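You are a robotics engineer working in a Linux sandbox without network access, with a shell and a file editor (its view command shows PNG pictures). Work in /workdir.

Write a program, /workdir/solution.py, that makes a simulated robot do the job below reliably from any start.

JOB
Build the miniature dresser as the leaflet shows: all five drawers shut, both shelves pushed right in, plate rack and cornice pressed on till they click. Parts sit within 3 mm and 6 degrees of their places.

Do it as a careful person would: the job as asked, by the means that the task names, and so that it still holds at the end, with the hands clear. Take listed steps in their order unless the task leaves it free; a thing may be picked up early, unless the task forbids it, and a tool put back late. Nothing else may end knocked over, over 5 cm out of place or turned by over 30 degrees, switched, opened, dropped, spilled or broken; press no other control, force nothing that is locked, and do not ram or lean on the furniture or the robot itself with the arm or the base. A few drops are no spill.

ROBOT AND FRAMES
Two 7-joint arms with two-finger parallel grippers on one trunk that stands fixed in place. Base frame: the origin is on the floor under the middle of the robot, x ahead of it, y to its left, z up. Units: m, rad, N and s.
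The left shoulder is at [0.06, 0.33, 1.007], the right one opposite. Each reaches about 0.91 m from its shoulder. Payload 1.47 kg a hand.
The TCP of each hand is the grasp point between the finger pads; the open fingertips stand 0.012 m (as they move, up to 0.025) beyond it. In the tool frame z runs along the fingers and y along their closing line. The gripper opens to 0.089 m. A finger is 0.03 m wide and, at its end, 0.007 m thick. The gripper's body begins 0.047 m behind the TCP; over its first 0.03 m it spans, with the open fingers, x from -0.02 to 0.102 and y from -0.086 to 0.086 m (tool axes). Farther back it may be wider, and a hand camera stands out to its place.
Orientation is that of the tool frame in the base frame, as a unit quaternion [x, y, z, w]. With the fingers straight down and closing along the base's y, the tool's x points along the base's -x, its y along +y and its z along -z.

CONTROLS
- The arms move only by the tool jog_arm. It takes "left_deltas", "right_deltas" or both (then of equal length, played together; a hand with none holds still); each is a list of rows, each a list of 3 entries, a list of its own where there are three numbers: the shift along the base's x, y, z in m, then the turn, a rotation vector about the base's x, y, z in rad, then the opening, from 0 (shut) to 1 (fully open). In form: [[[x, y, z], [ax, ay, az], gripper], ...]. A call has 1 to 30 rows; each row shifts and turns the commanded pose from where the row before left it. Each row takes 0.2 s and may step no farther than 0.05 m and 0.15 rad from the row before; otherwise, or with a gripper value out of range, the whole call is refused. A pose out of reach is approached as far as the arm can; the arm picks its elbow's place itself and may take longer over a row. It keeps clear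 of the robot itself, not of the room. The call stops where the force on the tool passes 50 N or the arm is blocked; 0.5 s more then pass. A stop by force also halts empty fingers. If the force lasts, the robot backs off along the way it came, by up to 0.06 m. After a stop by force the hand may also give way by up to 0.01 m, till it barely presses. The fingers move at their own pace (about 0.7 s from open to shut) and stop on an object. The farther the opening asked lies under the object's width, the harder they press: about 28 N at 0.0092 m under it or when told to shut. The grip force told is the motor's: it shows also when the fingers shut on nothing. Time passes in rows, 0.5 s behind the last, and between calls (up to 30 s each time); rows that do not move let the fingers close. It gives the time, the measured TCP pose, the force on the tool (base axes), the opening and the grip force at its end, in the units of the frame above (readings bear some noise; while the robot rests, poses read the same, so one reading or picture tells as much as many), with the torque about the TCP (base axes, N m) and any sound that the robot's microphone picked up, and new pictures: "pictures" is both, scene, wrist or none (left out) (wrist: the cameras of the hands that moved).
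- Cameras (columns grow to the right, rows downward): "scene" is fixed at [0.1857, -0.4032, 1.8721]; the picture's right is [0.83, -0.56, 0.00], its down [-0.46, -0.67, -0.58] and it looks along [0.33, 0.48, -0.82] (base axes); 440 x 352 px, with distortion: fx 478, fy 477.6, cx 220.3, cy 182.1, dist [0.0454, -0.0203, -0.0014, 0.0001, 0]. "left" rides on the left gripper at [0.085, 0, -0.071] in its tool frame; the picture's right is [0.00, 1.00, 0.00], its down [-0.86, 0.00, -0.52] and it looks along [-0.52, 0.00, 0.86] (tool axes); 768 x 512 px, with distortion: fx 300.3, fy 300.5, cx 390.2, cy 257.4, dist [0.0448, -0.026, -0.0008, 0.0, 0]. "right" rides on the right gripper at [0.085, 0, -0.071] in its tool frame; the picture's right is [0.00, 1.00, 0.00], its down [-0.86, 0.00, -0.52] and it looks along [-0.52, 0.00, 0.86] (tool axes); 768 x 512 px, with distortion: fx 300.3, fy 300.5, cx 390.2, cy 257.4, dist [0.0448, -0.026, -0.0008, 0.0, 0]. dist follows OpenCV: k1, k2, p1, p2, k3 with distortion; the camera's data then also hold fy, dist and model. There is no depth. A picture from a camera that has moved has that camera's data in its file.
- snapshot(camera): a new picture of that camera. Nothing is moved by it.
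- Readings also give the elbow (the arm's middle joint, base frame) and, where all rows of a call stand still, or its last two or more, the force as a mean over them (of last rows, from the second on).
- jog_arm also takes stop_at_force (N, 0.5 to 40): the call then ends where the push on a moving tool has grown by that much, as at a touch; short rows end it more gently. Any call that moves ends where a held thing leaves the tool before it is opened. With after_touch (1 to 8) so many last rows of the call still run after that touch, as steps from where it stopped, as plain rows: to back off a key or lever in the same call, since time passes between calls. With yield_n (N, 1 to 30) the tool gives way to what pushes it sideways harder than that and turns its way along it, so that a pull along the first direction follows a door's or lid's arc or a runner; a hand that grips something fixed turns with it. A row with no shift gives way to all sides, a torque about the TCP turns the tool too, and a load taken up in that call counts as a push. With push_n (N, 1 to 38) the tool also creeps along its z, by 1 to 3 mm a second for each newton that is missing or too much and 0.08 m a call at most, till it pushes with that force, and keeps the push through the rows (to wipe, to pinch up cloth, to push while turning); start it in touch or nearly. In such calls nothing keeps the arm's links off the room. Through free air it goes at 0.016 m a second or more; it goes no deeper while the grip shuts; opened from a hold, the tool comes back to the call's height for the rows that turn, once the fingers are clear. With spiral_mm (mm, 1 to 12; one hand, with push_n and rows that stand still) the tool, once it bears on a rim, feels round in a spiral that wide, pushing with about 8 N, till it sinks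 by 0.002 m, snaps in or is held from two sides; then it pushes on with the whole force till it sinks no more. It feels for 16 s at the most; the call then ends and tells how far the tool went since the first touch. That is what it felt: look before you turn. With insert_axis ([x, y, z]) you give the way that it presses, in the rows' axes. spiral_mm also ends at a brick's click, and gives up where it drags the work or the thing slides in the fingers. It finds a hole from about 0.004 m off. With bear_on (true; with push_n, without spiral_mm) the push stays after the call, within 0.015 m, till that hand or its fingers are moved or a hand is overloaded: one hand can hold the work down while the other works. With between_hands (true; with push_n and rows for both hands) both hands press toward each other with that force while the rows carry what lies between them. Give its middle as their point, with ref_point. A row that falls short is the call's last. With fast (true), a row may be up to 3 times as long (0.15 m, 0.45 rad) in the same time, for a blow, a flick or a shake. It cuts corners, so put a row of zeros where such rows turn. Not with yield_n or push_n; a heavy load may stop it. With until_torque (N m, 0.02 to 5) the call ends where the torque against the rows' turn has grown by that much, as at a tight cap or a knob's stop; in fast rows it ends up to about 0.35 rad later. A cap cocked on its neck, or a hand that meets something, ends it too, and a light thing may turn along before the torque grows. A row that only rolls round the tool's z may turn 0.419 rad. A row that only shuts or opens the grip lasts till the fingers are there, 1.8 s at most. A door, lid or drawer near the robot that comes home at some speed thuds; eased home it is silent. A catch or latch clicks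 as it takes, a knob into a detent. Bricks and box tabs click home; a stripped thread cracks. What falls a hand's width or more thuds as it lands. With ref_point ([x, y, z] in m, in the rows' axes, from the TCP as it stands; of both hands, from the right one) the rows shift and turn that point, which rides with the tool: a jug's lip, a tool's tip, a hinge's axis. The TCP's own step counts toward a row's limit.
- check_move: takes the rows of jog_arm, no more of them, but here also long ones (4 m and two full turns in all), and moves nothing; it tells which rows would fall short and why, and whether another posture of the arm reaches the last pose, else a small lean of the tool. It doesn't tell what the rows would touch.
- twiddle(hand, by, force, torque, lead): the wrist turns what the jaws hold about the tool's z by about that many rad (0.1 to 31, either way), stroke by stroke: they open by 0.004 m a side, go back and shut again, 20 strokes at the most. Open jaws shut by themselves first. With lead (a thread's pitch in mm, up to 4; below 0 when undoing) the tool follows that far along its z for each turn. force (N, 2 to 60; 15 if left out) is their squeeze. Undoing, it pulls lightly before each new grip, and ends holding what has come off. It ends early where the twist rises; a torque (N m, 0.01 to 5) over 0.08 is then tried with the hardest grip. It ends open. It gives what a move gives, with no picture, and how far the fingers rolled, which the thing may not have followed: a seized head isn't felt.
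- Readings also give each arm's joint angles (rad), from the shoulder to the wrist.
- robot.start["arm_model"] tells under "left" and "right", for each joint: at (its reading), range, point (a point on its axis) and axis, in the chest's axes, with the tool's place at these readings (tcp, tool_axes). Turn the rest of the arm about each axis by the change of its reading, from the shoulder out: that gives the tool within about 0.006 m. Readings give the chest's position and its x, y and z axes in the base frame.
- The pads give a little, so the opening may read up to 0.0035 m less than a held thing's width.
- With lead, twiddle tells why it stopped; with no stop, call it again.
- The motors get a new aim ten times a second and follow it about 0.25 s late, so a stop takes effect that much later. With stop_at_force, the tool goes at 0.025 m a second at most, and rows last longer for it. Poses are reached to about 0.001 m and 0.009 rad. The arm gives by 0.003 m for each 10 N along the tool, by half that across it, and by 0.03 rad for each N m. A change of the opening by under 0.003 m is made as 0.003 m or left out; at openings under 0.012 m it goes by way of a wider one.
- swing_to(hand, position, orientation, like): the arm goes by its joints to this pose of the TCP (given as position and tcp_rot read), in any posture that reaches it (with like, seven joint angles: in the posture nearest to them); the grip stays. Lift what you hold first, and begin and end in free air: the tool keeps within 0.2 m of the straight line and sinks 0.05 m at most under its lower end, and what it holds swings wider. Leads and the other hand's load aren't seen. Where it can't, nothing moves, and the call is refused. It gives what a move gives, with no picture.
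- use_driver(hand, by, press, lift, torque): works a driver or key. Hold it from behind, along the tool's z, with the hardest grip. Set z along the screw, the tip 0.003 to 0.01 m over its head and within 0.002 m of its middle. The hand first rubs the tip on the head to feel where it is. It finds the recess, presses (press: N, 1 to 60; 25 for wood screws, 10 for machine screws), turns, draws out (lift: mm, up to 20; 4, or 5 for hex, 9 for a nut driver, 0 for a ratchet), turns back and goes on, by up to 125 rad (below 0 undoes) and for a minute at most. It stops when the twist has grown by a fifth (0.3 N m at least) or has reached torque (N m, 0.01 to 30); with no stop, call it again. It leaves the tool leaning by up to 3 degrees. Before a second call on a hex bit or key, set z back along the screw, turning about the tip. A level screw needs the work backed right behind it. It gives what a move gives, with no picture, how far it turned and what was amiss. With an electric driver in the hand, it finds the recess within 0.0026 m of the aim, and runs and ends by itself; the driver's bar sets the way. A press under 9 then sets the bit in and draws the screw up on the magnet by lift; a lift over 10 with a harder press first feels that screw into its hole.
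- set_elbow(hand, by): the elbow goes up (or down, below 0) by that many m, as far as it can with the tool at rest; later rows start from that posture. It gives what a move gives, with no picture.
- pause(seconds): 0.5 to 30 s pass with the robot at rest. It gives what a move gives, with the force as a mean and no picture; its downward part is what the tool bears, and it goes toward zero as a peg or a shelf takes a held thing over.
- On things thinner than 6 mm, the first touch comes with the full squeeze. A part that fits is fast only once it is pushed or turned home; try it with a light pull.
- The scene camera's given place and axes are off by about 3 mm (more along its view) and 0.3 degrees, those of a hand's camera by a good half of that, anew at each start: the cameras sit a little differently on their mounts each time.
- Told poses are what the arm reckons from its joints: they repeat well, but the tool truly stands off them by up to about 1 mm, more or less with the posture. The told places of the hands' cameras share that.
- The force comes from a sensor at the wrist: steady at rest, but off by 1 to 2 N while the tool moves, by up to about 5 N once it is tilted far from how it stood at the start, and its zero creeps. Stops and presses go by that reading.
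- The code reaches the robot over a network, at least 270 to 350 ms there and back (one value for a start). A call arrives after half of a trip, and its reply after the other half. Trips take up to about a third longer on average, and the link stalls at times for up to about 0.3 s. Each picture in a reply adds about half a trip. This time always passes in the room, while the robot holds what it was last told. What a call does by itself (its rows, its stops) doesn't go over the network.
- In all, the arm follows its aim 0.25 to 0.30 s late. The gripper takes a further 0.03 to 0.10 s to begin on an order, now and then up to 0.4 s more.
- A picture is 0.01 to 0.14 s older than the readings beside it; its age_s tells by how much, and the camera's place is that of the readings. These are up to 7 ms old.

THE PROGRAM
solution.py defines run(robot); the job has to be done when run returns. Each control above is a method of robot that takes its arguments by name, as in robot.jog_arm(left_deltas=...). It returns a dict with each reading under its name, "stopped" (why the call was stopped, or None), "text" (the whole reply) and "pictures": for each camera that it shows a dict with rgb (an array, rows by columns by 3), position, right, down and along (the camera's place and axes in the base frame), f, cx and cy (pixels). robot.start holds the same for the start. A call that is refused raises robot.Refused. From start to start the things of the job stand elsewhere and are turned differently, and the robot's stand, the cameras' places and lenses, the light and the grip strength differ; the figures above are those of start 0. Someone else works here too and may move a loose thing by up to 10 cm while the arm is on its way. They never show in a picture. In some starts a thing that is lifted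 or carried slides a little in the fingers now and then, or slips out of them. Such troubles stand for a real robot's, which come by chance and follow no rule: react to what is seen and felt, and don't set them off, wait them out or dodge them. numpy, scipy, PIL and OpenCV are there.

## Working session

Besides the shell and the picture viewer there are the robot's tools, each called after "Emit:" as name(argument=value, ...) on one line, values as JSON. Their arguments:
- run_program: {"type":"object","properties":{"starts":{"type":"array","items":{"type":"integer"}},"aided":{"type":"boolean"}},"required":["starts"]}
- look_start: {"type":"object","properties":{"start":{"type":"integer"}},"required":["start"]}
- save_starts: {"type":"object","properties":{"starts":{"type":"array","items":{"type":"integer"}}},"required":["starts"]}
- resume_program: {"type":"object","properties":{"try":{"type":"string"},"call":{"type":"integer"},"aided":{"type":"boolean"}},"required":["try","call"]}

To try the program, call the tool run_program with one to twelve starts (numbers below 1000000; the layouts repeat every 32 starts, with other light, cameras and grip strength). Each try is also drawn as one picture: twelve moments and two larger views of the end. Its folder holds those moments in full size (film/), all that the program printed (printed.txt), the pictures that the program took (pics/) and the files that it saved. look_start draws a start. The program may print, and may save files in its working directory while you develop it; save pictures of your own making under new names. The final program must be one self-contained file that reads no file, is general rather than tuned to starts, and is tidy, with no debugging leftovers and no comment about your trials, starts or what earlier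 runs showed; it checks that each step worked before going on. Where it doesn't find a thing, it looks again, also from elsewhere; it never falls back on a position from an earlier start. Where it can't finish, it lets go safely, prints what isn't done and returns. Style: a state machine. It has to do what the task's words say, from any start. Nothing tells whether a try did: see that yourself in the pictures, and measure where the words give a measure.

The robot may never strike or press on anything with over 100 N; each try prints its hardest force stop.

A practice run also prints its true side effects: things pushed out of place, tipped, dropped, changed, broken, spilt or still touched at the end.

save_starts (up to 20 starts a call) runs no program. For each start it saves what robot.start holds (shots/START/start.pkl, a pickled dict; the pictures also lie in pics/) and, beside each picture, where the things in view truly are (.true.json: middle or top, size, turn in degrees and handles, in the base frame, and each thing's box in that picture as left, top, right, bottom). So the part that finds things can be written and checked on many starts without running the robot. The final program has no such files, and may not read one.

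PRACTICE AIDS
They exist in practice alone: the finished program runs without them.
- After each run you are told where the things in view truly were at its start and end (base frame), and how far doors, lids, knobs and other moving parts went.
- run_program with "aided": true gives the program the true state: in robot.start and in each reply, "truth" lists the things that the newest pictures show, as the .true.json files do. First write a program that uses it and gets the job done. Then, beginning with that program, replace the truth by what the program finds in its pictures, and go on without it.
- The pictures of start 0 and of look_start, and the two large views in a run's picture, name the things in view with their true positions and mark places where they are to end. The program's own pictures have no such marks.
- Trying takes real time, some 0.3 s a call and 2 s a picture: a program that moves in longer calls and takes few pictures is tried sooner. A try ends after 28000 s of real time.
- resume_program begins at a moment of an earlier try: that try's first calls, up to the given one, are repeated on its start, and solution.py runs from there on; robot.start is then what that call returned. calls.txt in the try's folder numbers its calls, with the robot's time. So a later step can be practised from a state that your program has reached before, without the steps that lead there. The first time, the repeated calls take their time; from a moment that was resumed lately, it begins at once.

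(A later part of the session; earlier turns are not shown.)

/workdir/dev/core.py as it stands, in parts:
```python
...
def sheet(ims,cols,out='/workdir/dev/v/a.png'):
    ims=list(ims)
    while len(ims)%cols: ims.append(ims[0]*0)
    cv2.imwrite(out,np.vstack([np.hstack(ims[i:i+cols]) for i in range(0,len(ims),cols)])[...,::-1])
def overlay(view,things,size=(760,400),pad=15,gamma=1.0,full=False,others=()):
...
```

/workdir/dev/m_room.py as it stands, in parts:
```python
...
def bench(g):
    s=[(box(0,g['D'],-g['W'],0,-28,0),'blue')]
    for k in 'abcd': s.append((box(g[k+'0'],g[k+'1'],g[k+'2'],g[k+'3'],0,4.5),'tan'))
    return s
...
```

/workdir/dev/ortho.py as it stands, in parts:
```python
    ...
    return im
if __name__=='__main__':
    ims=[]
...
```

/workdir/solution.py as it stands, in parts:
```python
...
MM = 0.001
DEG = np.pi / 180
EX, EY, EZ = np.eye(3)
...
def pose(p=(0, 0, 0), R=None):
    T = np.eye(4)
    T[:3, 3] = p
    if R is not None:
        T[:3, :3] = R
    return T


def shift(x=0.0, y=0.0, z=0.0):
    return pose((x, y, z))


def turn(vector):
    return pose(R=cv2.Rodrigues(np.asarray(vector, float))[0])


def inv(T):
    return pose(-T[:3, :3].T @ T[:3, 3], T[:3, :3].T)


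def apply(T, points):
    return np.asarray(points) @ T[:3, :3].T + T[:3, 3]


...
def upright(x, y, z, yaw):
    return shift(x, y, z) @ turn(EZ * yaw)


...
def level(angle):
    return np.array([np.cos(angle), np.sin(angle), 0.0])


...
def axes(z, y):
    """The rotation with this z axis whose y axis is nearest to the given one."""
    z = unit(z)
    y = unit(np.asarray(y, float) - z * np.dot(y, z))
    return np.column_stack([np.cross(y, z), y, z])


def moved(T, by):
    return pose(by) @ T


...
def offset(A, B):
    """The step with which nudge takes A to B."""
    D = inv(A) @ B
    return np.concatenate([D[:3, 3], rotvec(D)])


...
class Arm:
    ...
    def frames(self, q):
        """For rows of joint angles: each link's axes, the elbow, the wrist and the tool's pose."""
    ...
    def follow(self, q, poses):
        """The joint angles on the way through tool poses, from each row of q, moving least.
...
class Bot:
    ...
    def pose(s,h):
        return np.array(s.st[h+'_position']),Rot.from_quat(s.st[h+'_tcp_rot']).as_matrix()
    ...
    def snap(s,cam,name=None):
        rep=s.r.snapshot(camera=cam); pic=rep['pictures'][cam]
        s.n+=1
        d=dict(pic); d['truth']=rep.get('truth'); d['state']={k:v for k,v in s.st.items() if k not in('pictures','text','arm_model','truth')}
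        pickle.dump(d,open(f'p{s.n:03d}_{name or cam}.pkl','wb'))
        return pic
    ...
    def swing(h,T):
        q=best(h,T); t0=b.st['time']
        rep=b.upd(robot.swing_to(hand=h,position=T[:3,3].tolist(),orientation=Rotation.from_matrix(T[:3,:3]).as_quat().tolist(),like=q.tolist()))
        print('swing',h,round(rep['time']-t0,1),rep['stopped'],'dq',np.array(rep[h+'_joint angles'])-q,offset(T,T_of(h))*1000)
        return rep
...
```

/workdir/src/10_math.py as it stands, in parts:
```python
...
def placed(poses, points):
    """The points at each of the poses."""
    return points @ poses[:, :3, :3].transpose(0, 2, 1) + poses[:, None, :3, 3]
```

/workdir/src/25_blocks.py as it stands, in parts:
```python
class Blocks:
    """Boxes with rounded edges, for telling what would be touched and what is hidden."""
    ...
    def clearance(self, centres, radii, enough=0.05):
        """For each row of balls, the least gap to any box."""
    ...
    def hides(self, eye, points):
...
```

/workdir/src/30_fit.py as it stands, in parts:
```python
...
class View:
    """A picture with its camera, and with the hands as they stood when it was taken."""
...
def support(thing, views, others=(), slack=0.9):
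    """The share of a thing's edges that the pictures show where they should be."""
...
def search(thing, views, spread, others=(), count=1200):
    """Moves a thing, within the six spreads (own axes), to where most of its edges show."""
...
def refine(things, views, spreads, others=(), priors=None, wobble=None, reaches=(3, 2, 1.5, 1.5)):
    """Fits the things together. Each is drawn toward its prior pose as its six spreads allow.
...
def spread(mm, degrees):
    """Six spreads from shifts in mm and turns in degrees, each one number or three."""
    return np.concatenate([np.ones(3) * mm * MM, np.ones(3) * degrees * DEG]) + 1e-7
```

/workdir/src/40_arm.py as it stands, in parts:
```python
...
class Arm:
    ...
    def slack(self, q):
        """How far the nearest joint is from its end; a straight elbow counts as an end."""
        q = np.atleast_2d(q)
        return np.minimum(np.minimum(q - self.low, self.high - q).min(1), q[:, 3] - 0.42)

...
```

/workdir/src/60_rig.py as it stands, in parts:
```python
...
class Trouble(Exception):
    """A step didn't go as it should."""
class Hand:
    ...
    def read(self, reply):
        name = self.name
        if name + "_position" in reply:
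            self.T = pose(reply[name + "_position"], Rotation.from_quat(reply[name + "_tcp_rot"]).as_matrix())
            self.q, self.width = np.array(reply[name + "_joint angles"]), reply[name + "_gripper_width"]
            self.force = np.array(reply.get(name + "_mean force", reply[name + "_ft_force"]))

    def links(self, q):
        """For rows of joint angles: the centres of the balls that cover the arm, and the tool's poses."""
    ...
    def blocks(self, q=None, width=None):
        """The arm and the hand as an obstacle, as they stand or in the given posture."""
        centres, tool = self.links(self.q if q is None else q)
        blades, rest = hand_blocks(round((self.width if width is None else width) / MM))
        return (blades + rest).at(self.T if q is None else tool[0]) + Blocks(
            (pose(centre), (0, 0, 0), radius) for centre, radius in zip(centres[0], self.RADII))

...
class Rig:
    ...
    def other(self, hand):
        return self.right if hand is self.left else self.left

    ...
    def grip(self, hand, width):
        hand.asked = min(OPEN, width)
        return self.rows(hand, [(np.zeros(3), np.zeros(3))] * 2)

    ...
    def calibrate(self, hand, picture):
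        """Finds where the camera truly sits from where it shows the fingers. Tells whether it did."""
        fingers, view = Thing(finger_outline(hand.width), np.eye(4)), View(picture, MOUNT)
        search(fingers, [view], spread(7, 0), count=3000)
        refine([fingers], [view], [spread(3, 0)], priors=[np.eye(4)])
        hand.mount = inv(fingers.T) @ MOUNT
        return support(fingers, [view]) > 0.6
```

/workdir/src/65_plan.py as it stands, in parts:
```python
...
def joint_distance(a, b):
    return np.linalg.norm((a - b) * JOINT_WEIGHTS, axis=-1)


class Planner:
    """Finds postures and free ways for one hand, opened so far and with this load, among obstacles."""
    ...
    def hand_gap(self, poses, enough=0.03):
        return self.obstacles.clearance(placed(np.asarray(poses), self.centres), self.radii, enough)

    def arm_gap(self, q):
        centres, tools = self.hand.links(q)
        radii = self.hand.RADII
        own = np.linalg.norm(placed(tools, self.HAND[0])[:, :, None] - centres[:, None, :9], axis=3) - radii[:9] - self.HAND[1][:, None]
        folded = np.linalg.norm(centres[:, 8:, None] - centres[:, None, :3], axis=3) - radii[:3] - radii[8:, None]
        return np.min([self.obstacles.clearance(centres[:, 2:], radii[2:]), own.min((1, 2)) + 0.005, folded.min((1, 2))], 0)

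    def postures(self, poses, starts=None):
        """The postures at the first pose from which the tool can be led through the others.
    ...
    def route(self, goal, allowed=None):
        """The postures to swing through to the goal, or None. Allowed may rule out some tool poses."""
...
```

```bash
cd /workdir && cat > src/70_work.py <<'E'


# ---------------------------------------------------------------- moving about and looking

class Part(Thing):
    def __init__(self, kind, T):
        super().__init__(kind.shape, T, name=kind.name)
        self.kind, self.slot, self.home = kind, None, False


class Worker:
    """Knows where things are, moves the hands among them and looks at them."""

    def __init__(self, robot):
        self.rig = Rig(robot)
        self.hands = self.rig.hands
        self.parts, self.bench, self.leaflet, self.room, self.parking = [], None, None, STAND, {}

    def furnish(self, bench, leaflet):
        self.bench, self.leaflet = Part(BENCH, bench), Part(LEAFLET, leaflet)
        self.room = STAND + (BENCH.blocks + HOLDERS + SURROUNDINGS).at(bench) + LEAFLET.blocks.at(leaflet, 3 * MM)
        for hand, side in zip(self.hands, (1, -1)):
            planner = Planner(hand, self.room, OPEN)
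            spots = [pose((0.36, y * side, 1.12), axes(-EZ, level(yaw * DEG))) for y in (0.3, 0.25) for yaw in range(0, 360, 45)]
            self.parking[hand] = min(filter(None, (planner.best([T]) for T in spots)), key=lambda found: found[2])[0]

    def holder(self, part):
        return next((hand for hand in self.hands if hand.name == part.hand), None)

    def load(self, hand):
        return next((part for part in self.parts if part.hand == hand.name), None)

    def where(self, part):
        return self.holder(part).T @ part.T if part.hand else part.T

    def things(self, skip=()):
        return sum((part.kind.blocks.at(self.where(part)) for part in self.parts if part not in skip), self.room)

    def planner(self, hand, width=None, skip=(), load=None, other="parked", extra=Blocks()):
        """A planner for this hand. The other arm counts as parked, as it stands, or not at all."""
        load, mate = load or self.load(hand), self.rig.other(hand)
        obstacles = self.things([self.load(hand), *skip]) + extra
        if other == "standing" or (other == "parked" and self.load(mate) and self.load(mate) not in skip):
            obstacles += mate.blocks()
        elif other == "parked":
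            obstacles += mate.blocks(self.parking[mate], OPEN)
        return Planner(hand, obstacles, hand.width if width is None else width, load)

    def over_table(self, points, inset):
        spot = apply(inv(self.bench.T), points)
        return ((spot > BENCH.shape.low + inset) & (spot < BENCH.shape.high - inset))[..., :2].all(-1)

    def travel(self, hand, q, T=None, then=None):
        """Swings the hand to a posture. The other arm makes way if it is too near that, or the one then to follow."""
        mate, load = self.rig.other(hand), self.load(hand)
        if joint_distance(hand.q, q) < 0.02:
            return
        beside = Planner(hand, mate.blocks(), hand.width, load)
        ahead = np.linspace(q, q if then is None else then, 4)
        crowded = min(beside.arm_gap(ahead).min() + 0.01, beside.hand_gap(hand.arm.frames(ahead)[3]).min()) < 0.012

        def kept_safe(tools):
            spot = placed(tools, load.T[None, :3, 3])[:, 0]
            return self.over_table(spot, 0.02) & (spot[:, 2] < TABLE_TOP + 0.32)
        way = None if crowded else self.planner(hand, other="standing").route(q, load and kept_safe)
        if way is None and not self.load(mate) and joint_distance(mate.q, self.parking[mate]) > 0.3:
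            self.swing_along(mate, self.planner(mate, other="standing").route(self.parking[mate]))
        planner = self.planner(hand, other="standing")
        self.swing_along(hand, way or (load and planner.route(q, kept_safe)) or planner.route(q), T)

    def swing_along(self, hand, way, T=None):
        if way is None:
            raise Trouble(f"the {hand.name} arm has no free way")
        for q in way:
            self.check(hand, self.rig.swing(hand, q, T if q is way[-1] else None))

    def check(self, hand, stopped):
        if stopped:
            raise Trouble(f"the {hand.name} arm was stopped ({stopped})")

    def jog(self, hand, poses, pace=0.015, **options):
        self.check(hand, self.rig.jog(hand, poses, pace, **options))

    def park(self, hand):
        if joint_distance(hand.q, self.parking[hand]) > 0.3:
            self.travel(hand, self.parking[hand])

    def vantage(self, hand, points, sights, other="parked", skip=()):
        """The best posture for a look at the points, as (cost, posture, tool pose), or None.

        Each sight is a heading, a downward slope, a distance and a cost.
        """
        planner, middle = self.planner(hand, OPEN, other=other), np.mean(points, 0)
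        screens = self.things([part for part in self.parts if part in skip])
        if other == "standing":
            screens += self.rig.other(hand).screens()
        options = []
        for azimuth, slope, distance, cost in sights:
            ray = level(azimuth) * np.cos(slope) - EZ * np.sin(slope)
            eye = middle - ray * distance
            hidden = screens.hides(eye, points + 2 * MM * -ray).mean()
            for roll in (0, 45, -45, 90, -90, 135, -135, 180):
                camera = pose(eye, axes(ray, level(azimuth) + EZ)) @ turn(EZ * roll * DEG) @ turn(-EX * 9 * DEG)
                options.append((cost + 8 * hidden + abs(roll) / 400, camera @ inv(hand.mount)))
        options.sort(key=lambda option: option[0])
        room = planner.hand_gap([T for _, T in options])
        best = None
        for cost, T in [option for option, free in zip(options, room) if free > 0.02][:120]:
            if best and cost + 0.7 > best[0]:
                break
            found = planner.best([T])
            if found and (not best or cost + 0.5 * found[2] < best[0]):
                best = cost + 0.5 * found[2], found[0], T
        return best

    def look(self, hands, points, sights, other="parked", skip=()):
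        """Takes a picture of the points with the best placed of these hands; None if neither gets there."""
        found = [(spot, hand) for hand in hands if (spot := self.vantage(hand, points, sights, other, skip))]
        if not found:
            return None
        (_, q, T), hand = min(found, key=lambda item: item[0][0])
        if hand.asked < OPEN:
            self.rig.grip(hand, OPEN)
        self.travel(hand, q, T)
        return self.rig.snap(hand)
E
cat > dev/build.sh <<'E'
#!/bin/bash
# build.sh [extra files...] : concatenates the sources into solution.py
cd /workdir; cat src/*.py "$@" > solution.py; python3 -m py_compile solution.py && wc -l solution.py
E
chmod +x dev/build.sh
cat > dev/x_lib.py <<'E'


import pickle,time
np.set_printoptions(precision=4,suppress=True,linewidth=170)
KINDS={'dresser base':BASE,'wide dresser drawer':WIDE,'small dresser drawer':SMALL,'plate rack':RACK,'dresser shelf':SHELF,'dresser cornice':CORNICE}
def true_pose(t):
    k=KINDS[t['name']]; T=upright(*t['centre'],t['yaw']*DEG)
    if t['tilt']>45: T=T@turn(EX*t['tilt']*DEG)
    return T@pose(-k.shape.centre)
def true_parts(rep):
    tr=rep['truth']; tr=tr['things'] if isinstance(tr,dict) else tr
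    return [Part(KINDS[t['name']],true_pose(t)) for t in tr if t['name'] in KINDS]
def dump(view,name,w=None,n=[0]):
    n[0]+=1
    d=dict(rgb=view.rgb,camera=view.camera,tools=view.tools,screens=view.screens.rows)
    if w: d['parts']=[(p.name,p.T.copy(),p.hand) for p in w.parts]
    pickle.dump(d,open(f'v{n[0]:03d}_{name}.pkl','wb'))
_init=View.__init__
def _i(self,picture,*a,**k): _init(self,picture,*a,**k); self.rgb=picture['rgb']
View.__init__=_i
def brief(w,tag=''):
    r=w.rig.reply; print(tag,'t=%.1f'%r['time'],r.get('stopped'),{k:v for k,v in r.items() if 'sound' in k or 'heard' in k},[(h.force.round(1).tolist(),h.width) for h in w.hands])
def begin(robot,dx,dy):
    w=Worker(robot)
    for h in w.hands: w.rig.calibrate(h,robot.start['pictures'][h.name])
    b=upright(0.48+dx,0.56+dy,0.73,0); w.furnish(b,b@LEAFLET_NEAR)
    w.parts=true_parts(robot.start); return w
def fit(w,things,views,spreads,wob=None,coarse=None):
    if coarse is not None:
        for t in things: search(t,views,coarse,w.parts)
    d=refine(things,views,spreads,w.parts,wobble=wob); return d
def find_grip(w,hand,part,ok,cost,goals=(),extra=Blocks()):
    T=w.where(part); G=[g for g in part.kind.grips if ok(g)]; G.sort(key=cost)
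    out=[]
    for g in G:
        P=T@g.T; pre=P@shift(z=-0.045)
        if w.planner(hand,g.opening,[part]).hand_gap([P,pre]).min()<1.5*MM or w.planner(hand,g.width,[part]).hand_gap([P]).min()<1.2*MM: continue
        f=w.planner(hand,g.opening,[part]).best([pre,P,moved(P,EZ*0.04)])
        if not f: continue
        tot=cost(g)+f[2]
        held=Part(part.kind,inv(g.T)); good=True
        for poses,gap_needed in goals:
            PP=[X@g.T for X in poses]
            if w.planner(hand,g.width+6*MM,[part],extra=extra).hand_gap(PP).min()<gap_needed: good=False; break
            f2=w.planner(hand,g.width,[part],extra=extra).best(PP,f[1])
            if not f2: good=False; break
            tot+=f2[2]
        if good: out.append((tot,g,f))
        if len(out)>=6: break
    return min(out,key=lambda o:o[0]) if out else None
def pick(w,hand,part,g,f,lift=0.04):
    rig=w.rig; rig.grip(hand,g.opening)
    w.travel(hand,f[0],part.T@g.T@shift(z=-0.045),f[1])
    v=rig.snap(hand); T0=part.T.copy(); fit(w,[part],[v],[spread((3,3,0.5),(0.3,0.3,3))],coarse=spread((3,3,0),(0,0,2))); dump(v,'pre',w)
    print('pre fit',offset(T0,part.T)*1000,round(support(part,[v],w.parts),2))
    P=part.T@g.T; w.jog(hand,[P@shift(z=-0.035),P],0.01)
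    rig.grip(hand,0); brief(w,'closed')
    part.T=inv(hand.T)@part.T; part.hand=hand.name
    w.jog(hand,[moved(hand.T,EZ*lift)],0.01)
    v=rig.snap(hand); T0=part.T.copy(); d=fit(w,[part],[v],[spread(2,3)],coarse=spread(2,2)); dump(v,'held',w)
    print('in hand',offset(T0,part.T)*1000,round(support(part,[v],w.parts),2),d*1000)
def carry(w,hand,part,poses):
    PP=[X@inv(part.T) for X in poses]; f=w.planner(hand).best(PP); w.travel(hand,f[0],PP[0],f[1])
def release(w,hand,part,extra=8*MM):
    w.rig.grip(hand,hand.width+extra); part.T=hand.T@part.T; part.hand=None
def align(w,hand,part,target,goal,eye=None):
    for i in range(4):
        views=[w.rig.snap(hand)]+([w.rig.snap(eye)] if eye else [])
        d=fit(w,[part,target],views,[spread(1.5,1.5),spread(1.5,(0.4,0.4,1.5))],0.5*MM,coarse=spread(1.5,1) if i==0 else None)
        for v in views: dump(v,'align',w)
        e=offset(target.T@goal,w.where(part)); print('align',e*1000,[round(support(t,views,w.parts),2) for t in(part,target)],d[0]*1000)
        if np.abs(e[:3]).max()<0.35*MM and np.abs(e[3:]).max()<0.008: return
        w.jog(hand,[target.T@goal@inv(part.T)],0.005)
def show_truth(w,names):
    rep=w.rig.robot.snapshot(camera='scene'); tr=rep['truth']; tr=tr['things'] if isinstance(tr,dict) else tr
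    for t in tr:
        if any(n in t['name'] for n in names): print('   truth',t['name'],t['centre'],t['yaw'],t['tilt'])
E
cat > dev/x1.py <<'E'
def run(robot):
    w=begin(robot,0,0); rig=w.rig; L,R=w.hands
    base=next(p for p in w.parts if p.kind is BASE); corn=next(p for p in w.parts if p.kind is CORNICE)
    site=upright(0.63,0.125,0.73,-90*DEG)
    t=time.time()
    o=find_grip(w,R,base,lambda g:(base.T@g.T)[2,2]<-0.95,lambda g:2*(1-g.share)+30*g.lever,[([moved(site,EZ*0.04),site],1*MM)]) 
    print('plan',time.time()-t,o[0]); pick(w,R,base,o[1],o[2])
    carry(w,R,base,[moved(site,EZ*0.04),site]); brief(w,'carried')
    w.jog(R,[moved(site,EZ*0.003)@inv(base.T)],0.01)
    rig.jog(R,[moved(site,-EZ*0.003)@inv(base.T)],0.002,stop_at_force=3); print(rig.reply['text'][:900]); release(w,R,base,0.02)
    w.jog(R,[R.T@shift(z=-0.06)]); brief(w,'placed')
    show_truth(w,['base'])
    wides=[p for p in w.parts if p.kind is WIDE]; smalls=[p for p in w.parts if p.kind is SMALL]
    for part,x,z,mode in [(wides[0],-30.75,14.4,0),(wides[1],30.75,14.4,1),(smalls[0],0,44.4,0)]:
        seat=shift(x*MM,-22.3*MM,z*MM); out=shift(y=-0.052); deep=shift(y=-0.021)
        t=time.time()
        o=find_grip(w,L,part,lambda g:g.axis==0 and (part.T@g.T)[2,2]<-0.8 and g.T[1,0]<0 and g.T[1,3]<0.012,lambda g:2*(1-g.share),[([base.T@seat@shift(y=-0.06),base.T@seat@deep],1*MM)])
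        print('plan',time.time()-t,o and (o[0],o[1].T[:3,3],o[1].T[:3,2],o[1].share)); pick(w,L,part,o[1],o[2])
        carry(w,L,part,[moved(base.T@seat@shift(y=-0.06),EZ*0.03),base.T@seat@out,base.T@seat@deep])
        w.jog(L,[base.T@seat@out@inv(part.T)],0.01)
        pts=apply(base.T@seat,box(-.03,.03,-.02,0,0,.026))
        align(w,L,part,base,seat@out)
        if mode==0:
            v=w.look([R],pts,[(a*DEG,s*DEG,0.2,abs(a-55)/40+abs(s-20)/30) for a in range(20,90,10) for s in(15,25,35)],'standing',[part,base])
            align(w,L,part,base,seat@out,R)
        for d in (-0.042,-0.032,-0.021):
            rig.jog(L,[base.T@seat@shift(y=d)@inv(part.T)],0.002,stop_at_force=6); brief(w,'in %.3f'%d)
        release(w,L,part,8*MM); w.jog(L,[moved(L.T,EZ*0.06)]); show_truth(w,['base',part.name.split()[0]])
        rig.grip(L,0)
        knob=base.T@seat@shift(0,-0.0063,part.shape.high[2]/2)
        Rm=base.T[:3,:3]@axes((0,0.5,-0.866),EX)
        opts=[pose(knob[:3,3]-EZ*0.0,Rm)@turn(EZ*fl)@shift(z=-0.025) for fl in(0,np.pi)]
        # the middle of the tips' edge meets the knob
        Rm=base.T[:3,:3]@axes((0,0,-1),EY)
        opts=[pose(knob[:3,3]-EZ*0.004-base.T[:3,1]*0.007,Rm)@turn(EZ*fl)@shift(z=-0.0235) for fl in(0,np.pi)]
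        way=lambda T:[moved(T,-base.T[:3,1]*0.03+EZ*0.04),moved(T,-base.T[:3,1]*0.03),T]
        print('push gaps',[w.planner(L,0,[part]).hand_gap(way(T)) for T in opts])
        f,T=min([(f,T) for T in opts if (f:=w.planner(L,0,[part]).best(way(T)))],key=lambda o:o[0][2])
        w.travel(L,f[0],way(T)[0]); w.jog(L,way(T)[1:2])
        for d in (-0.012,-0.004,-0.001,0.001,0.003):
            rig.jog(L,[moved(T,base.T[:3,1]*d)],0.002,stop_at_force=8); brief(w,'push %.3f'%d); dump(rig.snap(R),'push',w)
        w.jog(L,[moved(L.T,-base.T[:3,1]*0.01),way(T)[0]]); part.T=base.T@seat
        show_truth(w,['base',part.name.split()[0]])
E
dev/build.sh dev/x_lib.py dev/x1.py
```

```text
1267 solution.py
```

Emit:
run_program(starts=[0], aided=true)

```text
start 0: the program crashed; ended at 0 s after 0 calls; force stops 0; side effects: none; picture: runs/008_start0/film.png
truly, at the start (base frame, m): dresser base middle [0.668, 0.123, 0.765], turned 61.0 degrees; small dresser drawer middle [0.601, 0.485, 0.738], turned 13.0 degrees; small dresser drawer middle [0.729, 0.359, 0.738], turned 89.0 degrees; small dresser drawer middle [0.709, 0.286, 0.738], turned -167.0 degrees; wide dresser drawer middle [0.605, 0.362, 0.743], turned -33.0 degrees; wide dresser drawer middle [0.586, 0.257, 0.743], turned 56.0 degrees; dresser shelf middle [0.601, -0.065, 0.748], turned -90.0 degrees; dresser shelf middle [0.659, -0.065, 0.748], turned -90.0 degrees; plate rack middle [0.74, -0.065, 0.787], turned -90.0 degrees; dresser cornice middle [0.52, 0.06, 0.739], turned 96.0 degrees; door lever middle [0.339, 0.622, 1.021], turned to -0.0 degrees (shut 0.0, open 40.0); eared end slat middle [0.626, -0.219, 0.744], turned -90.0 degrees
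truly, at the end (base frame, m): dresser base middle [0.668, 0.123, 0.765], turned 61.0 degrees; small dresser drawer middle [0.601, 0.485, 0.738], turned 13.0 degrees; small dresser drawer middle [0.729, 0.359, 0.738], turned 89.0 degrees; small dresser drawer middle [0.709, 0.286, 0.738], turned -167.0 degrees; wide dresser drawer middle [0.605, 0.362, 0.743], turned -33.0 degrees; wide dresser drawer middle [0.586, 0.257, 0.743], turned 56.0 degrees; dresser shelf middle [0.601, -0.065, 0.748], turned -90.0 degrees; dresser shelf middle [0.659, -0.065, 0.748], turned -90.0 degrees; plate rack middle [0.74, -0.065, 0.787], turned -90.0 degrees; dresser cornice middle [0.52, 0.06, 0.739], turned 96.0 degrees; door lever middle [0.339, 0.622, 1.021], turned to -0.0 degrees (shut 0.0, open 40.0); eared end slat middle [0.626, -0.219, 0.744], turned -90.0 degrees
truly, parts that move: door lever turns from 0 (shut) to 40 (open) degrees: -0 at the start, -0 to -0 on the way, -0 at the end
Traceback (most recent call last):
  File "solution.py", line 1231, in run
    print('plan',time.time()-t,o[0]); pick(w,R,base,o[1],o[2])
                               ~^^^
TypeError: 'NoneType' object is not subscriptable
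```

```bash
cd /workdir && cat > dev/t1.py <<'E'
exec(open('/workdir/dev/core.py').read()); exec(open('/workdir/dev/x_lib.py').read())
st=pickle.load(open('shots/0/start.pkl','rb')); st['truth']=json.load(open(glob.glob('shots/0/pics/*scene.true.json')[0]))
rb=SimpleNamespace(start=st)
t=time.time(); w=begin(rb,0,0); print(time.time()-t,w.parking.values()); L,R=w.hands
base=next(p for p in w.parts if p.kind is BASE)
G=sorted([g for g in BASE.grips if (base.T@g.T)[2,2]<-0.95],key=lambda g:2*(1-g.share)+30*g.lever); print(len(G))
g=G[0]; P=base.T@g.T; print(P,g)
pl=w.planner(R,g.opening,[base]); print(pl.hand_gap([P,P@shift(z=-0.045)]))
q=R.arm.postures(P); print(len(q),np.sort(R.arm.slack(q))[-3:],np.sort(pl.arm_gap(q))[-5:])
c,tools=R.links(q); print(pl.obstacles.clearance(c[:,2:],R.RADII[2:]).max())
own=np.linalg.norm(placed(tools, pl.HAND[0])[:, :, None] - c[:, None, :9], axis=3) - R.RADII[:9] - pl.HAND[1][:, None]; print(own.min((1,2)).max())
print(pl.best([P]))
E
python3 dev/t1.py
```

```text
0.27614569664001465 dict_values([array([ 0.9059, -0.6231, -0.424 ,  2.0946, -0.2428,  1.6252, -2.6005]), array([ 0.6391, -0.5709, -0.2558,  2.1004, -0.1372,  1.597 , -1.9373])])
454
[[-0.4683 -0.8746 -0.1255  0.6697]
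 [-0.8448  0.4848 -0.2264  0.1262]
 [ 0.2588  0.     -0.9659  0.8105]
 [ 0.      0.      0.      1.    ]] namespace(T=array([[-0.9659,  0.    , -0.2588,  0.0036],
       [ 0.    ,  1.    ,  0.    ,  0.    ],
       [ 0.2588,  0.    , -0.9659,  0.0805],
       [ 0.    ,  0.    ,  0.    ,  1.    ]]), width=np.float64(0.051000000000000004), opening=np.float64(0.067), axis=1, share=1, lever=np.float64(0.021601481717162578))
[0.03 0.03]
0 [] []Traceback (most recent call last):
  File "/workdir/dev/t1.py", line 10, in <module>
    c,tools=R.links(q); print(pl.obstacles.clearance(c[:,2:],R.RADII[2:]).max())
                              ~~~~~~~~~~~~~~~~~~~~~~~~~~~~~~~~~~~~~~~~~~~~~~~^^
    return umr_maximum(a, axis, None, out, keepdims, initial, where)
ValueError: zero-size array to reduction operation maximum which has no identity
```

```bash
cd /workdir && python3 - <<'E'
s=open('dev/x1.py').read()
a=s.index("o=find_grip(w,R,base"); b=s.index("show_truth(w,['base'])")
s=s[:a]+s[a:b].replace('w,R,','w,L,').replace('(R,','(L,').replace('R.T','L.T')+s[b:]
open('dev/x1.py','w').write(s)
E
dev/build.sh dev/x_lib.py dev/x1.py
```

```text
1267 solution.py
```

Emit:
run_program(starts=[0], aided=true)

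```text
start 0: the program crashed; ended at 106 s after 63 calls; force stops 0; side effects: none; picture: runs/009_start0/film.png
truly, at the start (base frame, m): dresser base middle [0.668, 0.123, 0.765], turned 61.0 degrees; small dresser drawer middle [0.601, 0.485, 0.738], turned 13.0 degrees; small dresser drawer middle [0.729, 0.359, 0.738], turned 89.0 degrees; small dresser drawer middle [0.709, 0.286, 0.738], turned -167.0 degrees; wide dresser drawer middle [0.605, 0.362, 0.743], turned -33.0 degrees; wide dresser drawer middle [0.586, 0.257, 0.743], turned 56.0 degrees; dresser shelf middle [0.601, -0.065, 0.748], turned -90.0 degrees; dresser shelf middle [0.659, -0.065, 0.748], turned -90.0 degrees; plate rack middle [0.74, -0.065, 0.787], turned -90.0 degrees; dresser cornice middle [0.52, 0.06, 0.739], turned 96.0 degrees; door lever middle [0.339, 0.622, 1.021], turned to -0.0 degrees (shut 0.0, open 40.0); eared end slat middle [0.626, -0.219, 0.744], turned -90.0 degrees
truly, at the end (base frame, m): dresser base middle [0.642, 0.125, 0.765], turned -92.0 degrees; small dresser drawer middle [0.601, 0.485, 0.738], turned 13.0 degrees; small dresser drawer middle [0.729, 0.359, 0.738], turned 89.0 degrees; small dresser drawer middle [0.709, 0.286, 0.738], turned -167.0 degrees; wide dresser drawer middle [0.63, 0.157, 0.757], turned -92.0 degrees; wide dresser drawer middle [0.586, 0.257, 0.743], turned 56.0 degrees; dresser shelf middle [0.601, -0.065, 0.748], turned -90.0 degrees; dresser shelf middle [0.659, -0.065, 0.748], turned -90.0 degrees; plate rack middle [0.74, -0.065, 0.787], turned -90.0 degrees; dresser cornice middle [0.524, 0.144, 0.739], turned 96.0 degrees; dresser leaflet middle [0.88, 0.204, 0.863], turned -89.0 degrees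; eared end slat middle [0.626, -0.219, 0.744], turned -90.0 degrees; eared end slat middle [0.74, -0.219, 0.744], turned -90.0 degrees; eared end slat middle [0.626, -0.255, 0.744], turned -90.0 degrees
truly, parts that move: door lever turns from 0 (shut) to 40 (open) degrees: -0 at the start, -0 to -0 on the way, -0 at the end
  0.0498 -9.6492 -2.6192  3.5478] [np.float64(0.79), np.float64(0.92)] [0.4725 0.4917 0.4694 2.1769 2.4566 3.3965]
align [-0.4337  0.5037 -0.1173  5.6554 -2.6151 -7.0678] [np.float64(0.78), np.float64(0.88)] [0.473  0.4927 0.4693 2.1932 2.5498 3.6662]
align [ 0.2055 -0.5143 -0.1427 -3.626   3.2235  8.2045] [np.float64(0.79), np.float64(0.88)] [0.4727 0.4922 0.4694 2.2202 2.5125 3.5549]
align [-0.1861 -0.164  -0.3068  0.3299  6.2641  1.5339] [np.float64(0.34), np.float64(0.46)] [0.3582 0.372  0.3529 2.0947 2.3498 3.2574]
in -0.042 t=69.4 None {} [([0.2, 0.0, -0.7], 0.0576), ([1.9, 0.0, 1.2], 0.0888)]
in -0.032 t=71.6 None {} [([-1.1, -0.2, 1.9], 0.0576), ([1.8, -0.1, 1.1], 0.0888)]
in -0.021 t=73.8 stopped in row 7 (left hand): the force on the tool changed by as much as was asked; the commanded pose now lies on the row's line, as far along as the tool got {} [([0.9, 0.1, 0.1], 0.0576), ([1.7, -0.1, 1.2], 0.0888)]
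   truth dresser base [0.631, 0.125, 0.765] -90.0 0
   truth wide dresser drawer [0.602, 0.155, 0.757] -90.0 3
   truth wide dresser drawer [0.586, 0.257, 0.743] 56.0 0
push gaps [array([ 0.0262,  0.0101, -0.0136]), array([ 0.0262,  0.0101, -0.0136])]
push -0.012 t=95.1 None {} [([-0.5, -0.1, 0.5], 0.0), ([-0.5, -0.2, -0.2], 0.0888)]
push -0.004 t=97.5 None {} [([-1.2, -0.9, 2.2], 0.0), ([-0.4, -0.1, -0.2], 0.0888)]
push -0.001 t=99.4 None {} [([-2.4, 0.4, 3.7], 0.0), ([-0.4, -0.2, -0.3], 0.0888)]
push 0.001 t=101.2 None {} [([-2.0, 0.7, 3.7], 0.0), ([-0.5, 0.0, -0.2], 0.0888)]
push 0.003 t=103.1 stopped in row 3 (left hand): the force on the tool changed by as much as was asked; the commanded pose now lies on the row's line, as far along as the tool got {} [([-0.2, -0.2, -0.2], 0.0), ([-0.5, 0.1, -0.2], 0.0888)]
   truth dresser base [0.642, 0.125, 0.765] -92.0 0
   truth wide dresser drawer [0.63, 0.157, 0.757] -92.0 0
   truth wide dresser drawer [0.586, 0.257, 0.743] 56.0 0
plan 0.784304141998291 None
Traceback (most recent call last):
  File "solution.py", line 1242, in run
    print('plan',time.time()-t,o and (o[0],o[1].T[:3,3],o[1].T[:3,2],o[1].share)); pick(w,L,part,o[1],o[2])
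                                                                                                 ~^^^
TypeError: 'NoneType' object is not subscriptable
```

```bash
cd /workdir && head -c 3500 runs/009_start0/printed.txt; cut -c1-150 runs/009_start0/calls.txt | head -70; ls runs/009_start0/*.pkl
```

```text
plan 0.9107263088226318 3.1075372079907853
pre fit [-0.2485 -0.0974 -0.5269  0.1183  1.5211 -5.4676] 0.87
closed t=12.9 None {} [([0.1, -0.3, -0.2], 0.0507), ([-0.1, -0.1, -0.0], 0.0888)]
in hand [-0.2219  0.6602  0.5358 -0.5804 -0.239   2.5258] 0.94 [[0.0493 0.0747 0.0399 1.2227 0.4443 0.6282]]
carried t=19.0 None {} [([-0.3, 0.1, -1.7], 0.0507), ([0.0, -0.2, -0.1], 0.0888)]
time: 22.6
left_position: [0.6299, 0.1225, 0.8025]
left_tcp_rot: [0.703, -0.7, -0.09, -0.089]
left_ft_force: [0.2, -0.2, -0.3]
left_ft_torque: [0.09, 0.01, 0.02]
left_gripper_width: 0.0507
left_gripper_force: 27.8
left_joint angles: [0.597, 0.738, -0.227, 1.48, -0.093, 1.045, -1.094]
left_elbow: [0.2609, 0.2079, 1.1888]
right_position: [0.3813, -0.0886, 1.0912]
right_tcp_rot: [0.0, 1.0, 0.0, 0.0]
right_ft_force: [-0.1, -0.2, -0.1]
right_ft_torque: [0.03, -0.01, 0.0]
right_gripper_width: 0.0888
right_gripper_force: 0.1
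right_joint angles: [0.782, -0.258, -0.117, 1.953, -0.031, 1.447, -2.47]
right_elbow: [0.0469, -0.3519, 1.3041]
left joints allow a turn about the tool's z of: [2.269, -4.712]
chest position: [0.0001, -0.0001, 1.0071]
chest axes: [[1.0, 0.0, 0.0], [0.0, 1.0, 0.0], [0.0, 0.0, 1.0]]
stopped in row 4 (left hand): the force on the tool changed by as much as was asked; the comma
placed t=26.0 None {} [([-0.2, 0.0, -0.4], 0.0708), ([0.0, -0.2, 0.0], 0.0888)]
   truth dresser base [0.63, 0.125, 0.765] -90.0 0
plan 2.9965062141418457 (np.float64(2.3920952887191036), array([ 0.    , -0.0025,  0.0273]), array([ 0.    ,  0.2588, -0.9659]), np.float64(0.31919642857142855))
pre fit [ 0.5666 -0.147  -0.1779  3.702  -0.983  -0.7927] 0.88
closed t=40.1 None {} [([-0.1, -0.0, -0.4], 0.0576), ([0.0, -0.2, -0.2], 0.0888)]
in hand [ -0.3664  -0.1106   0.616  -13.8138   2.8115  -1.9448] 0.8 [[0.0767 0.1631 0.0753 1.8566 2.5249 3.6975]]
align [  0.0429  -0.6892  -0.1479 -23.3343 -12.5913 -12.4593] [np.float64(0.79), np.float64(0.91)] [0.4727 0.4921 0.4697 2.1527 2.4725 3.4581]
align [ 0.5373  0.6208  0.0498 -9.6492 -2.6192  3.5478] [np.float64(0.79), np.float64(0.92)] [0.4725 0.4917 0.4694 2.1769 2.4566 3.3965]
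align [-0.4337  0.5037 -0.1173  5.6554 -2.6151 -7.0678] [np.float64(0.78), np.float64(0.88)] [0.473  0.4927 0.4693 2.1932 2.5498 3.6662]
align [ 0.2055 -0.5143 -0.1427 -3.626   3.2235  8.2045] [np.float64(0.79), np.float64(0.88)] [0.4727 0.4922 0.4694 2.2202 2.5125 3.5549]
align [-0.1861 -0.164  -0.3068  0.3299  6.2641  1.5339] [np.float64(0.34), np.float64(0.46)] [0.3582 0.372  0.3529 2.0947 2.3498 3.2574]
in -0.042 t=69.4 None {} [([0.2, 0.0, -0.7], 0.0576), ([1.9, 0.0, 1.2], 0.0888)]
in -0.032 t=71.6 None {} [([-1.1, -0.2, 1.9], 0.0576), ([1.8, -0.1, 1.1], 0.0888)]
in -0.021 t=73.8 stopped in row 7 (left hand): the force on the tool changed by as much as was asked; the commanded pose now lies on the row's line, as far along as the tool got {} [([0.9, 0.1, 0.1], 0.0576), ([1.7, -0.1, 1.2], 0.0888)]
   truth dresser base [0.631, 0.125, 0.765] -90.0 0
   truth wide dresser drawer [0.602, 0.155, 0.757] -90.0 3
   truth wide dresser drawer [0.586, 0.257, 0.743] 56.0 0
push gaps [array([ 0.0262,  0.0101, -0.0136]), array([ 0.0262,  0.0101, -0.0136])]
push -0.012 t=95.1 None {} [([-0.5, -0.1, 0.5], 0.0), ([-0.5, -0.2, -0.2], 0.0888)]
push -0.004 t=97.5 None {} [([-1.2, -0.9, 2.2], 0.0), ([-0.4, -0.1, -0.2], 0.0888)]
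push -0.001 t=99.4 None {} [([-2.4, 0.4, 3.7], 0.0), ([-0.4, -0.2, -0.3], 0.0888)]
push 0.001 t=101.2 None {} [([-2.0, 0.7, 3.7], 0.0), ([-0.5, 0.0, -0.2], 1 2.5 s jog_arm
2 5.6 s swing_to
3 8.6 s swing_to
4 8.9 s snapshot
5 11.2 s jog_arm
6 12.9 s jog_arm
7 14.9 s jog_arm
8 15.2 s snapshot
9 19.0 s swing_to
10 20.9 s jog_arm
11 22.6 s jog_arm
12 24.1 s jog_arm
13 26.0 s jog_arm
14 26.3 s snapshot
15 30.7 s jog_arm
16 32.5 s swing_to
17 35.0 s swing_to
18 35.3 s snapshot
19 38.4 s jog_arm
20 40.1 s jog_arm
21 42.1 s jog_arm
22 42.5 s snapshot
23 44.8 s swing_to
24 46.6 s swing_to
25 47.9 s swing_to
26 49.8 s jog_arm
27 50.0 s snapshot
28 51.6 s jog_arm
29 51.9 s snapshot
30 53.4 s jog_arm
31 53.7 s snapshot
32 55.3 s jog_arm
33 55.6 s snapshot
34 57.1 s jog_arm
35 63.3 s swing_to
36 65.4 s swing_to
37 65.7 s snapshot
38 66.2 s snapshot
39 66.7 s snapshot
40 69.4 s jog_arm
41 71.6 s jog_arm
42 73.8 s jog_arm
43 75.3 s jog_arm
44 77.3 s jog_arm
45 77.6 s snapshot
46 79.5 s jog_arm
47 81.7 s swing_to
48 86.9 s swing_to
49 88.7 s swing_to
50 90.6 s swing_to
51 92.3 s jog_arm
52 95.1 s jog_arm
53 95.5 s snapshot
54 97.5 s jog_arm
55 97.8 s snapshot
56 99.4 s jog_arm
57 99.7 s snapshot
58 101.2 s jog_arm
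59 101.5 s snapshot
60 103.1 s jog_arm
61 103.4 s snapshot
62 105.7 s jog_arm
63 106.0 s snapshot
runs/009_start0/v001_pre.pkl
runs/009_start0/v002_held.pkl
runs/009_start0/v003_pre.pkl
runs/009_start0/v004_held.pkl
runs/009_start0/v005_align.pkl
runs/009_start0/v006_align.pkl
runs/009_start0/v007_align.pkl
runs/009_start0/v008_align.pkl
runs/009_start0/v009_align.pkl
runs/009_start0/v010_align.pkl
runs/009_start0/v011_push.pkl
runs/009_start0/v012_push.pkl
runs/009_start0/v013_push.pkl
runs/009_start0/v014_push.pkl
runs/009_start0/v015_push.pkl
```

View /workdir/runs/009_start0/film.png

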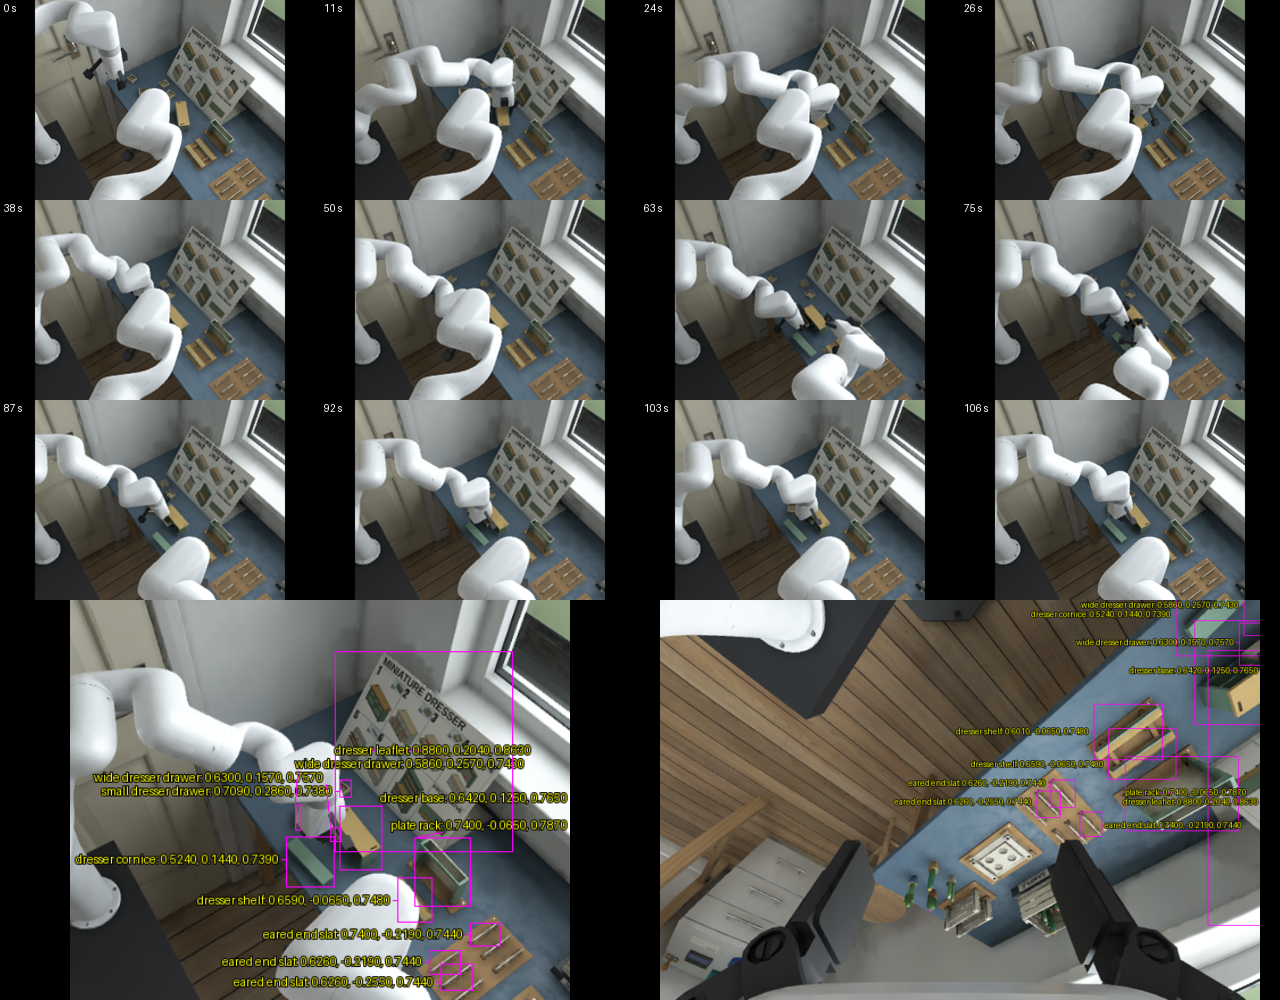

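```bash
cd /workdir && cat > dev/vv.py <<'E'
exec(open('/workdir/dev/core.py').read())
K={k.name:k for k in (BASE,WIDE,SMALL,RACK,SHELF,CORNICE)}
PIC=dict(f=300.3,fy=300.5,cx=390.2,cy=257.4,dist=np.array([0.0448,-0.026,-0.0008,0,0]))
def loadv(f):
    d=pickle.load(open(f,'rb')); v=View({**PIC,'rgb':d['rgb']},d['camera'],d['tools'],Blocks(d['screens'])); parts=[]
    for n,T,h in d.get('parts',[]):
        p=Part(K[n],T); p.hand=h; parts.append(p)
    v.rgb=d['rgb']
    return v,parts
if __name__=='__main__':
    ims=[]; args=[a for a in sys.argv[1:] if not a.startswith('-')]
    for f in args:
        v,parts=loadv(f); im=overlay(v,parts,(768,512),full=True,gamma=0.8) if parts and '-raw' not in sys.argv else np.ascontiguousarray(v.rgb[::-1,::-1])
        cv2.putText(im,f.split('/')[-1],(3,14),0,0.5,(255,255,0),1); ims.append(im)
    if len(ims)>4: sheet([cv2.resize(i,None,fx=0.66,fy=0.66,interpolation=cv2.INTER_AREA) for i in ims],3)
    else: sheet(ims,2)
E
python3 dev/vv.py runs/009_start0/v00[138]*.pkl runs/009_start0/v010*
```

```text
(no output)
```

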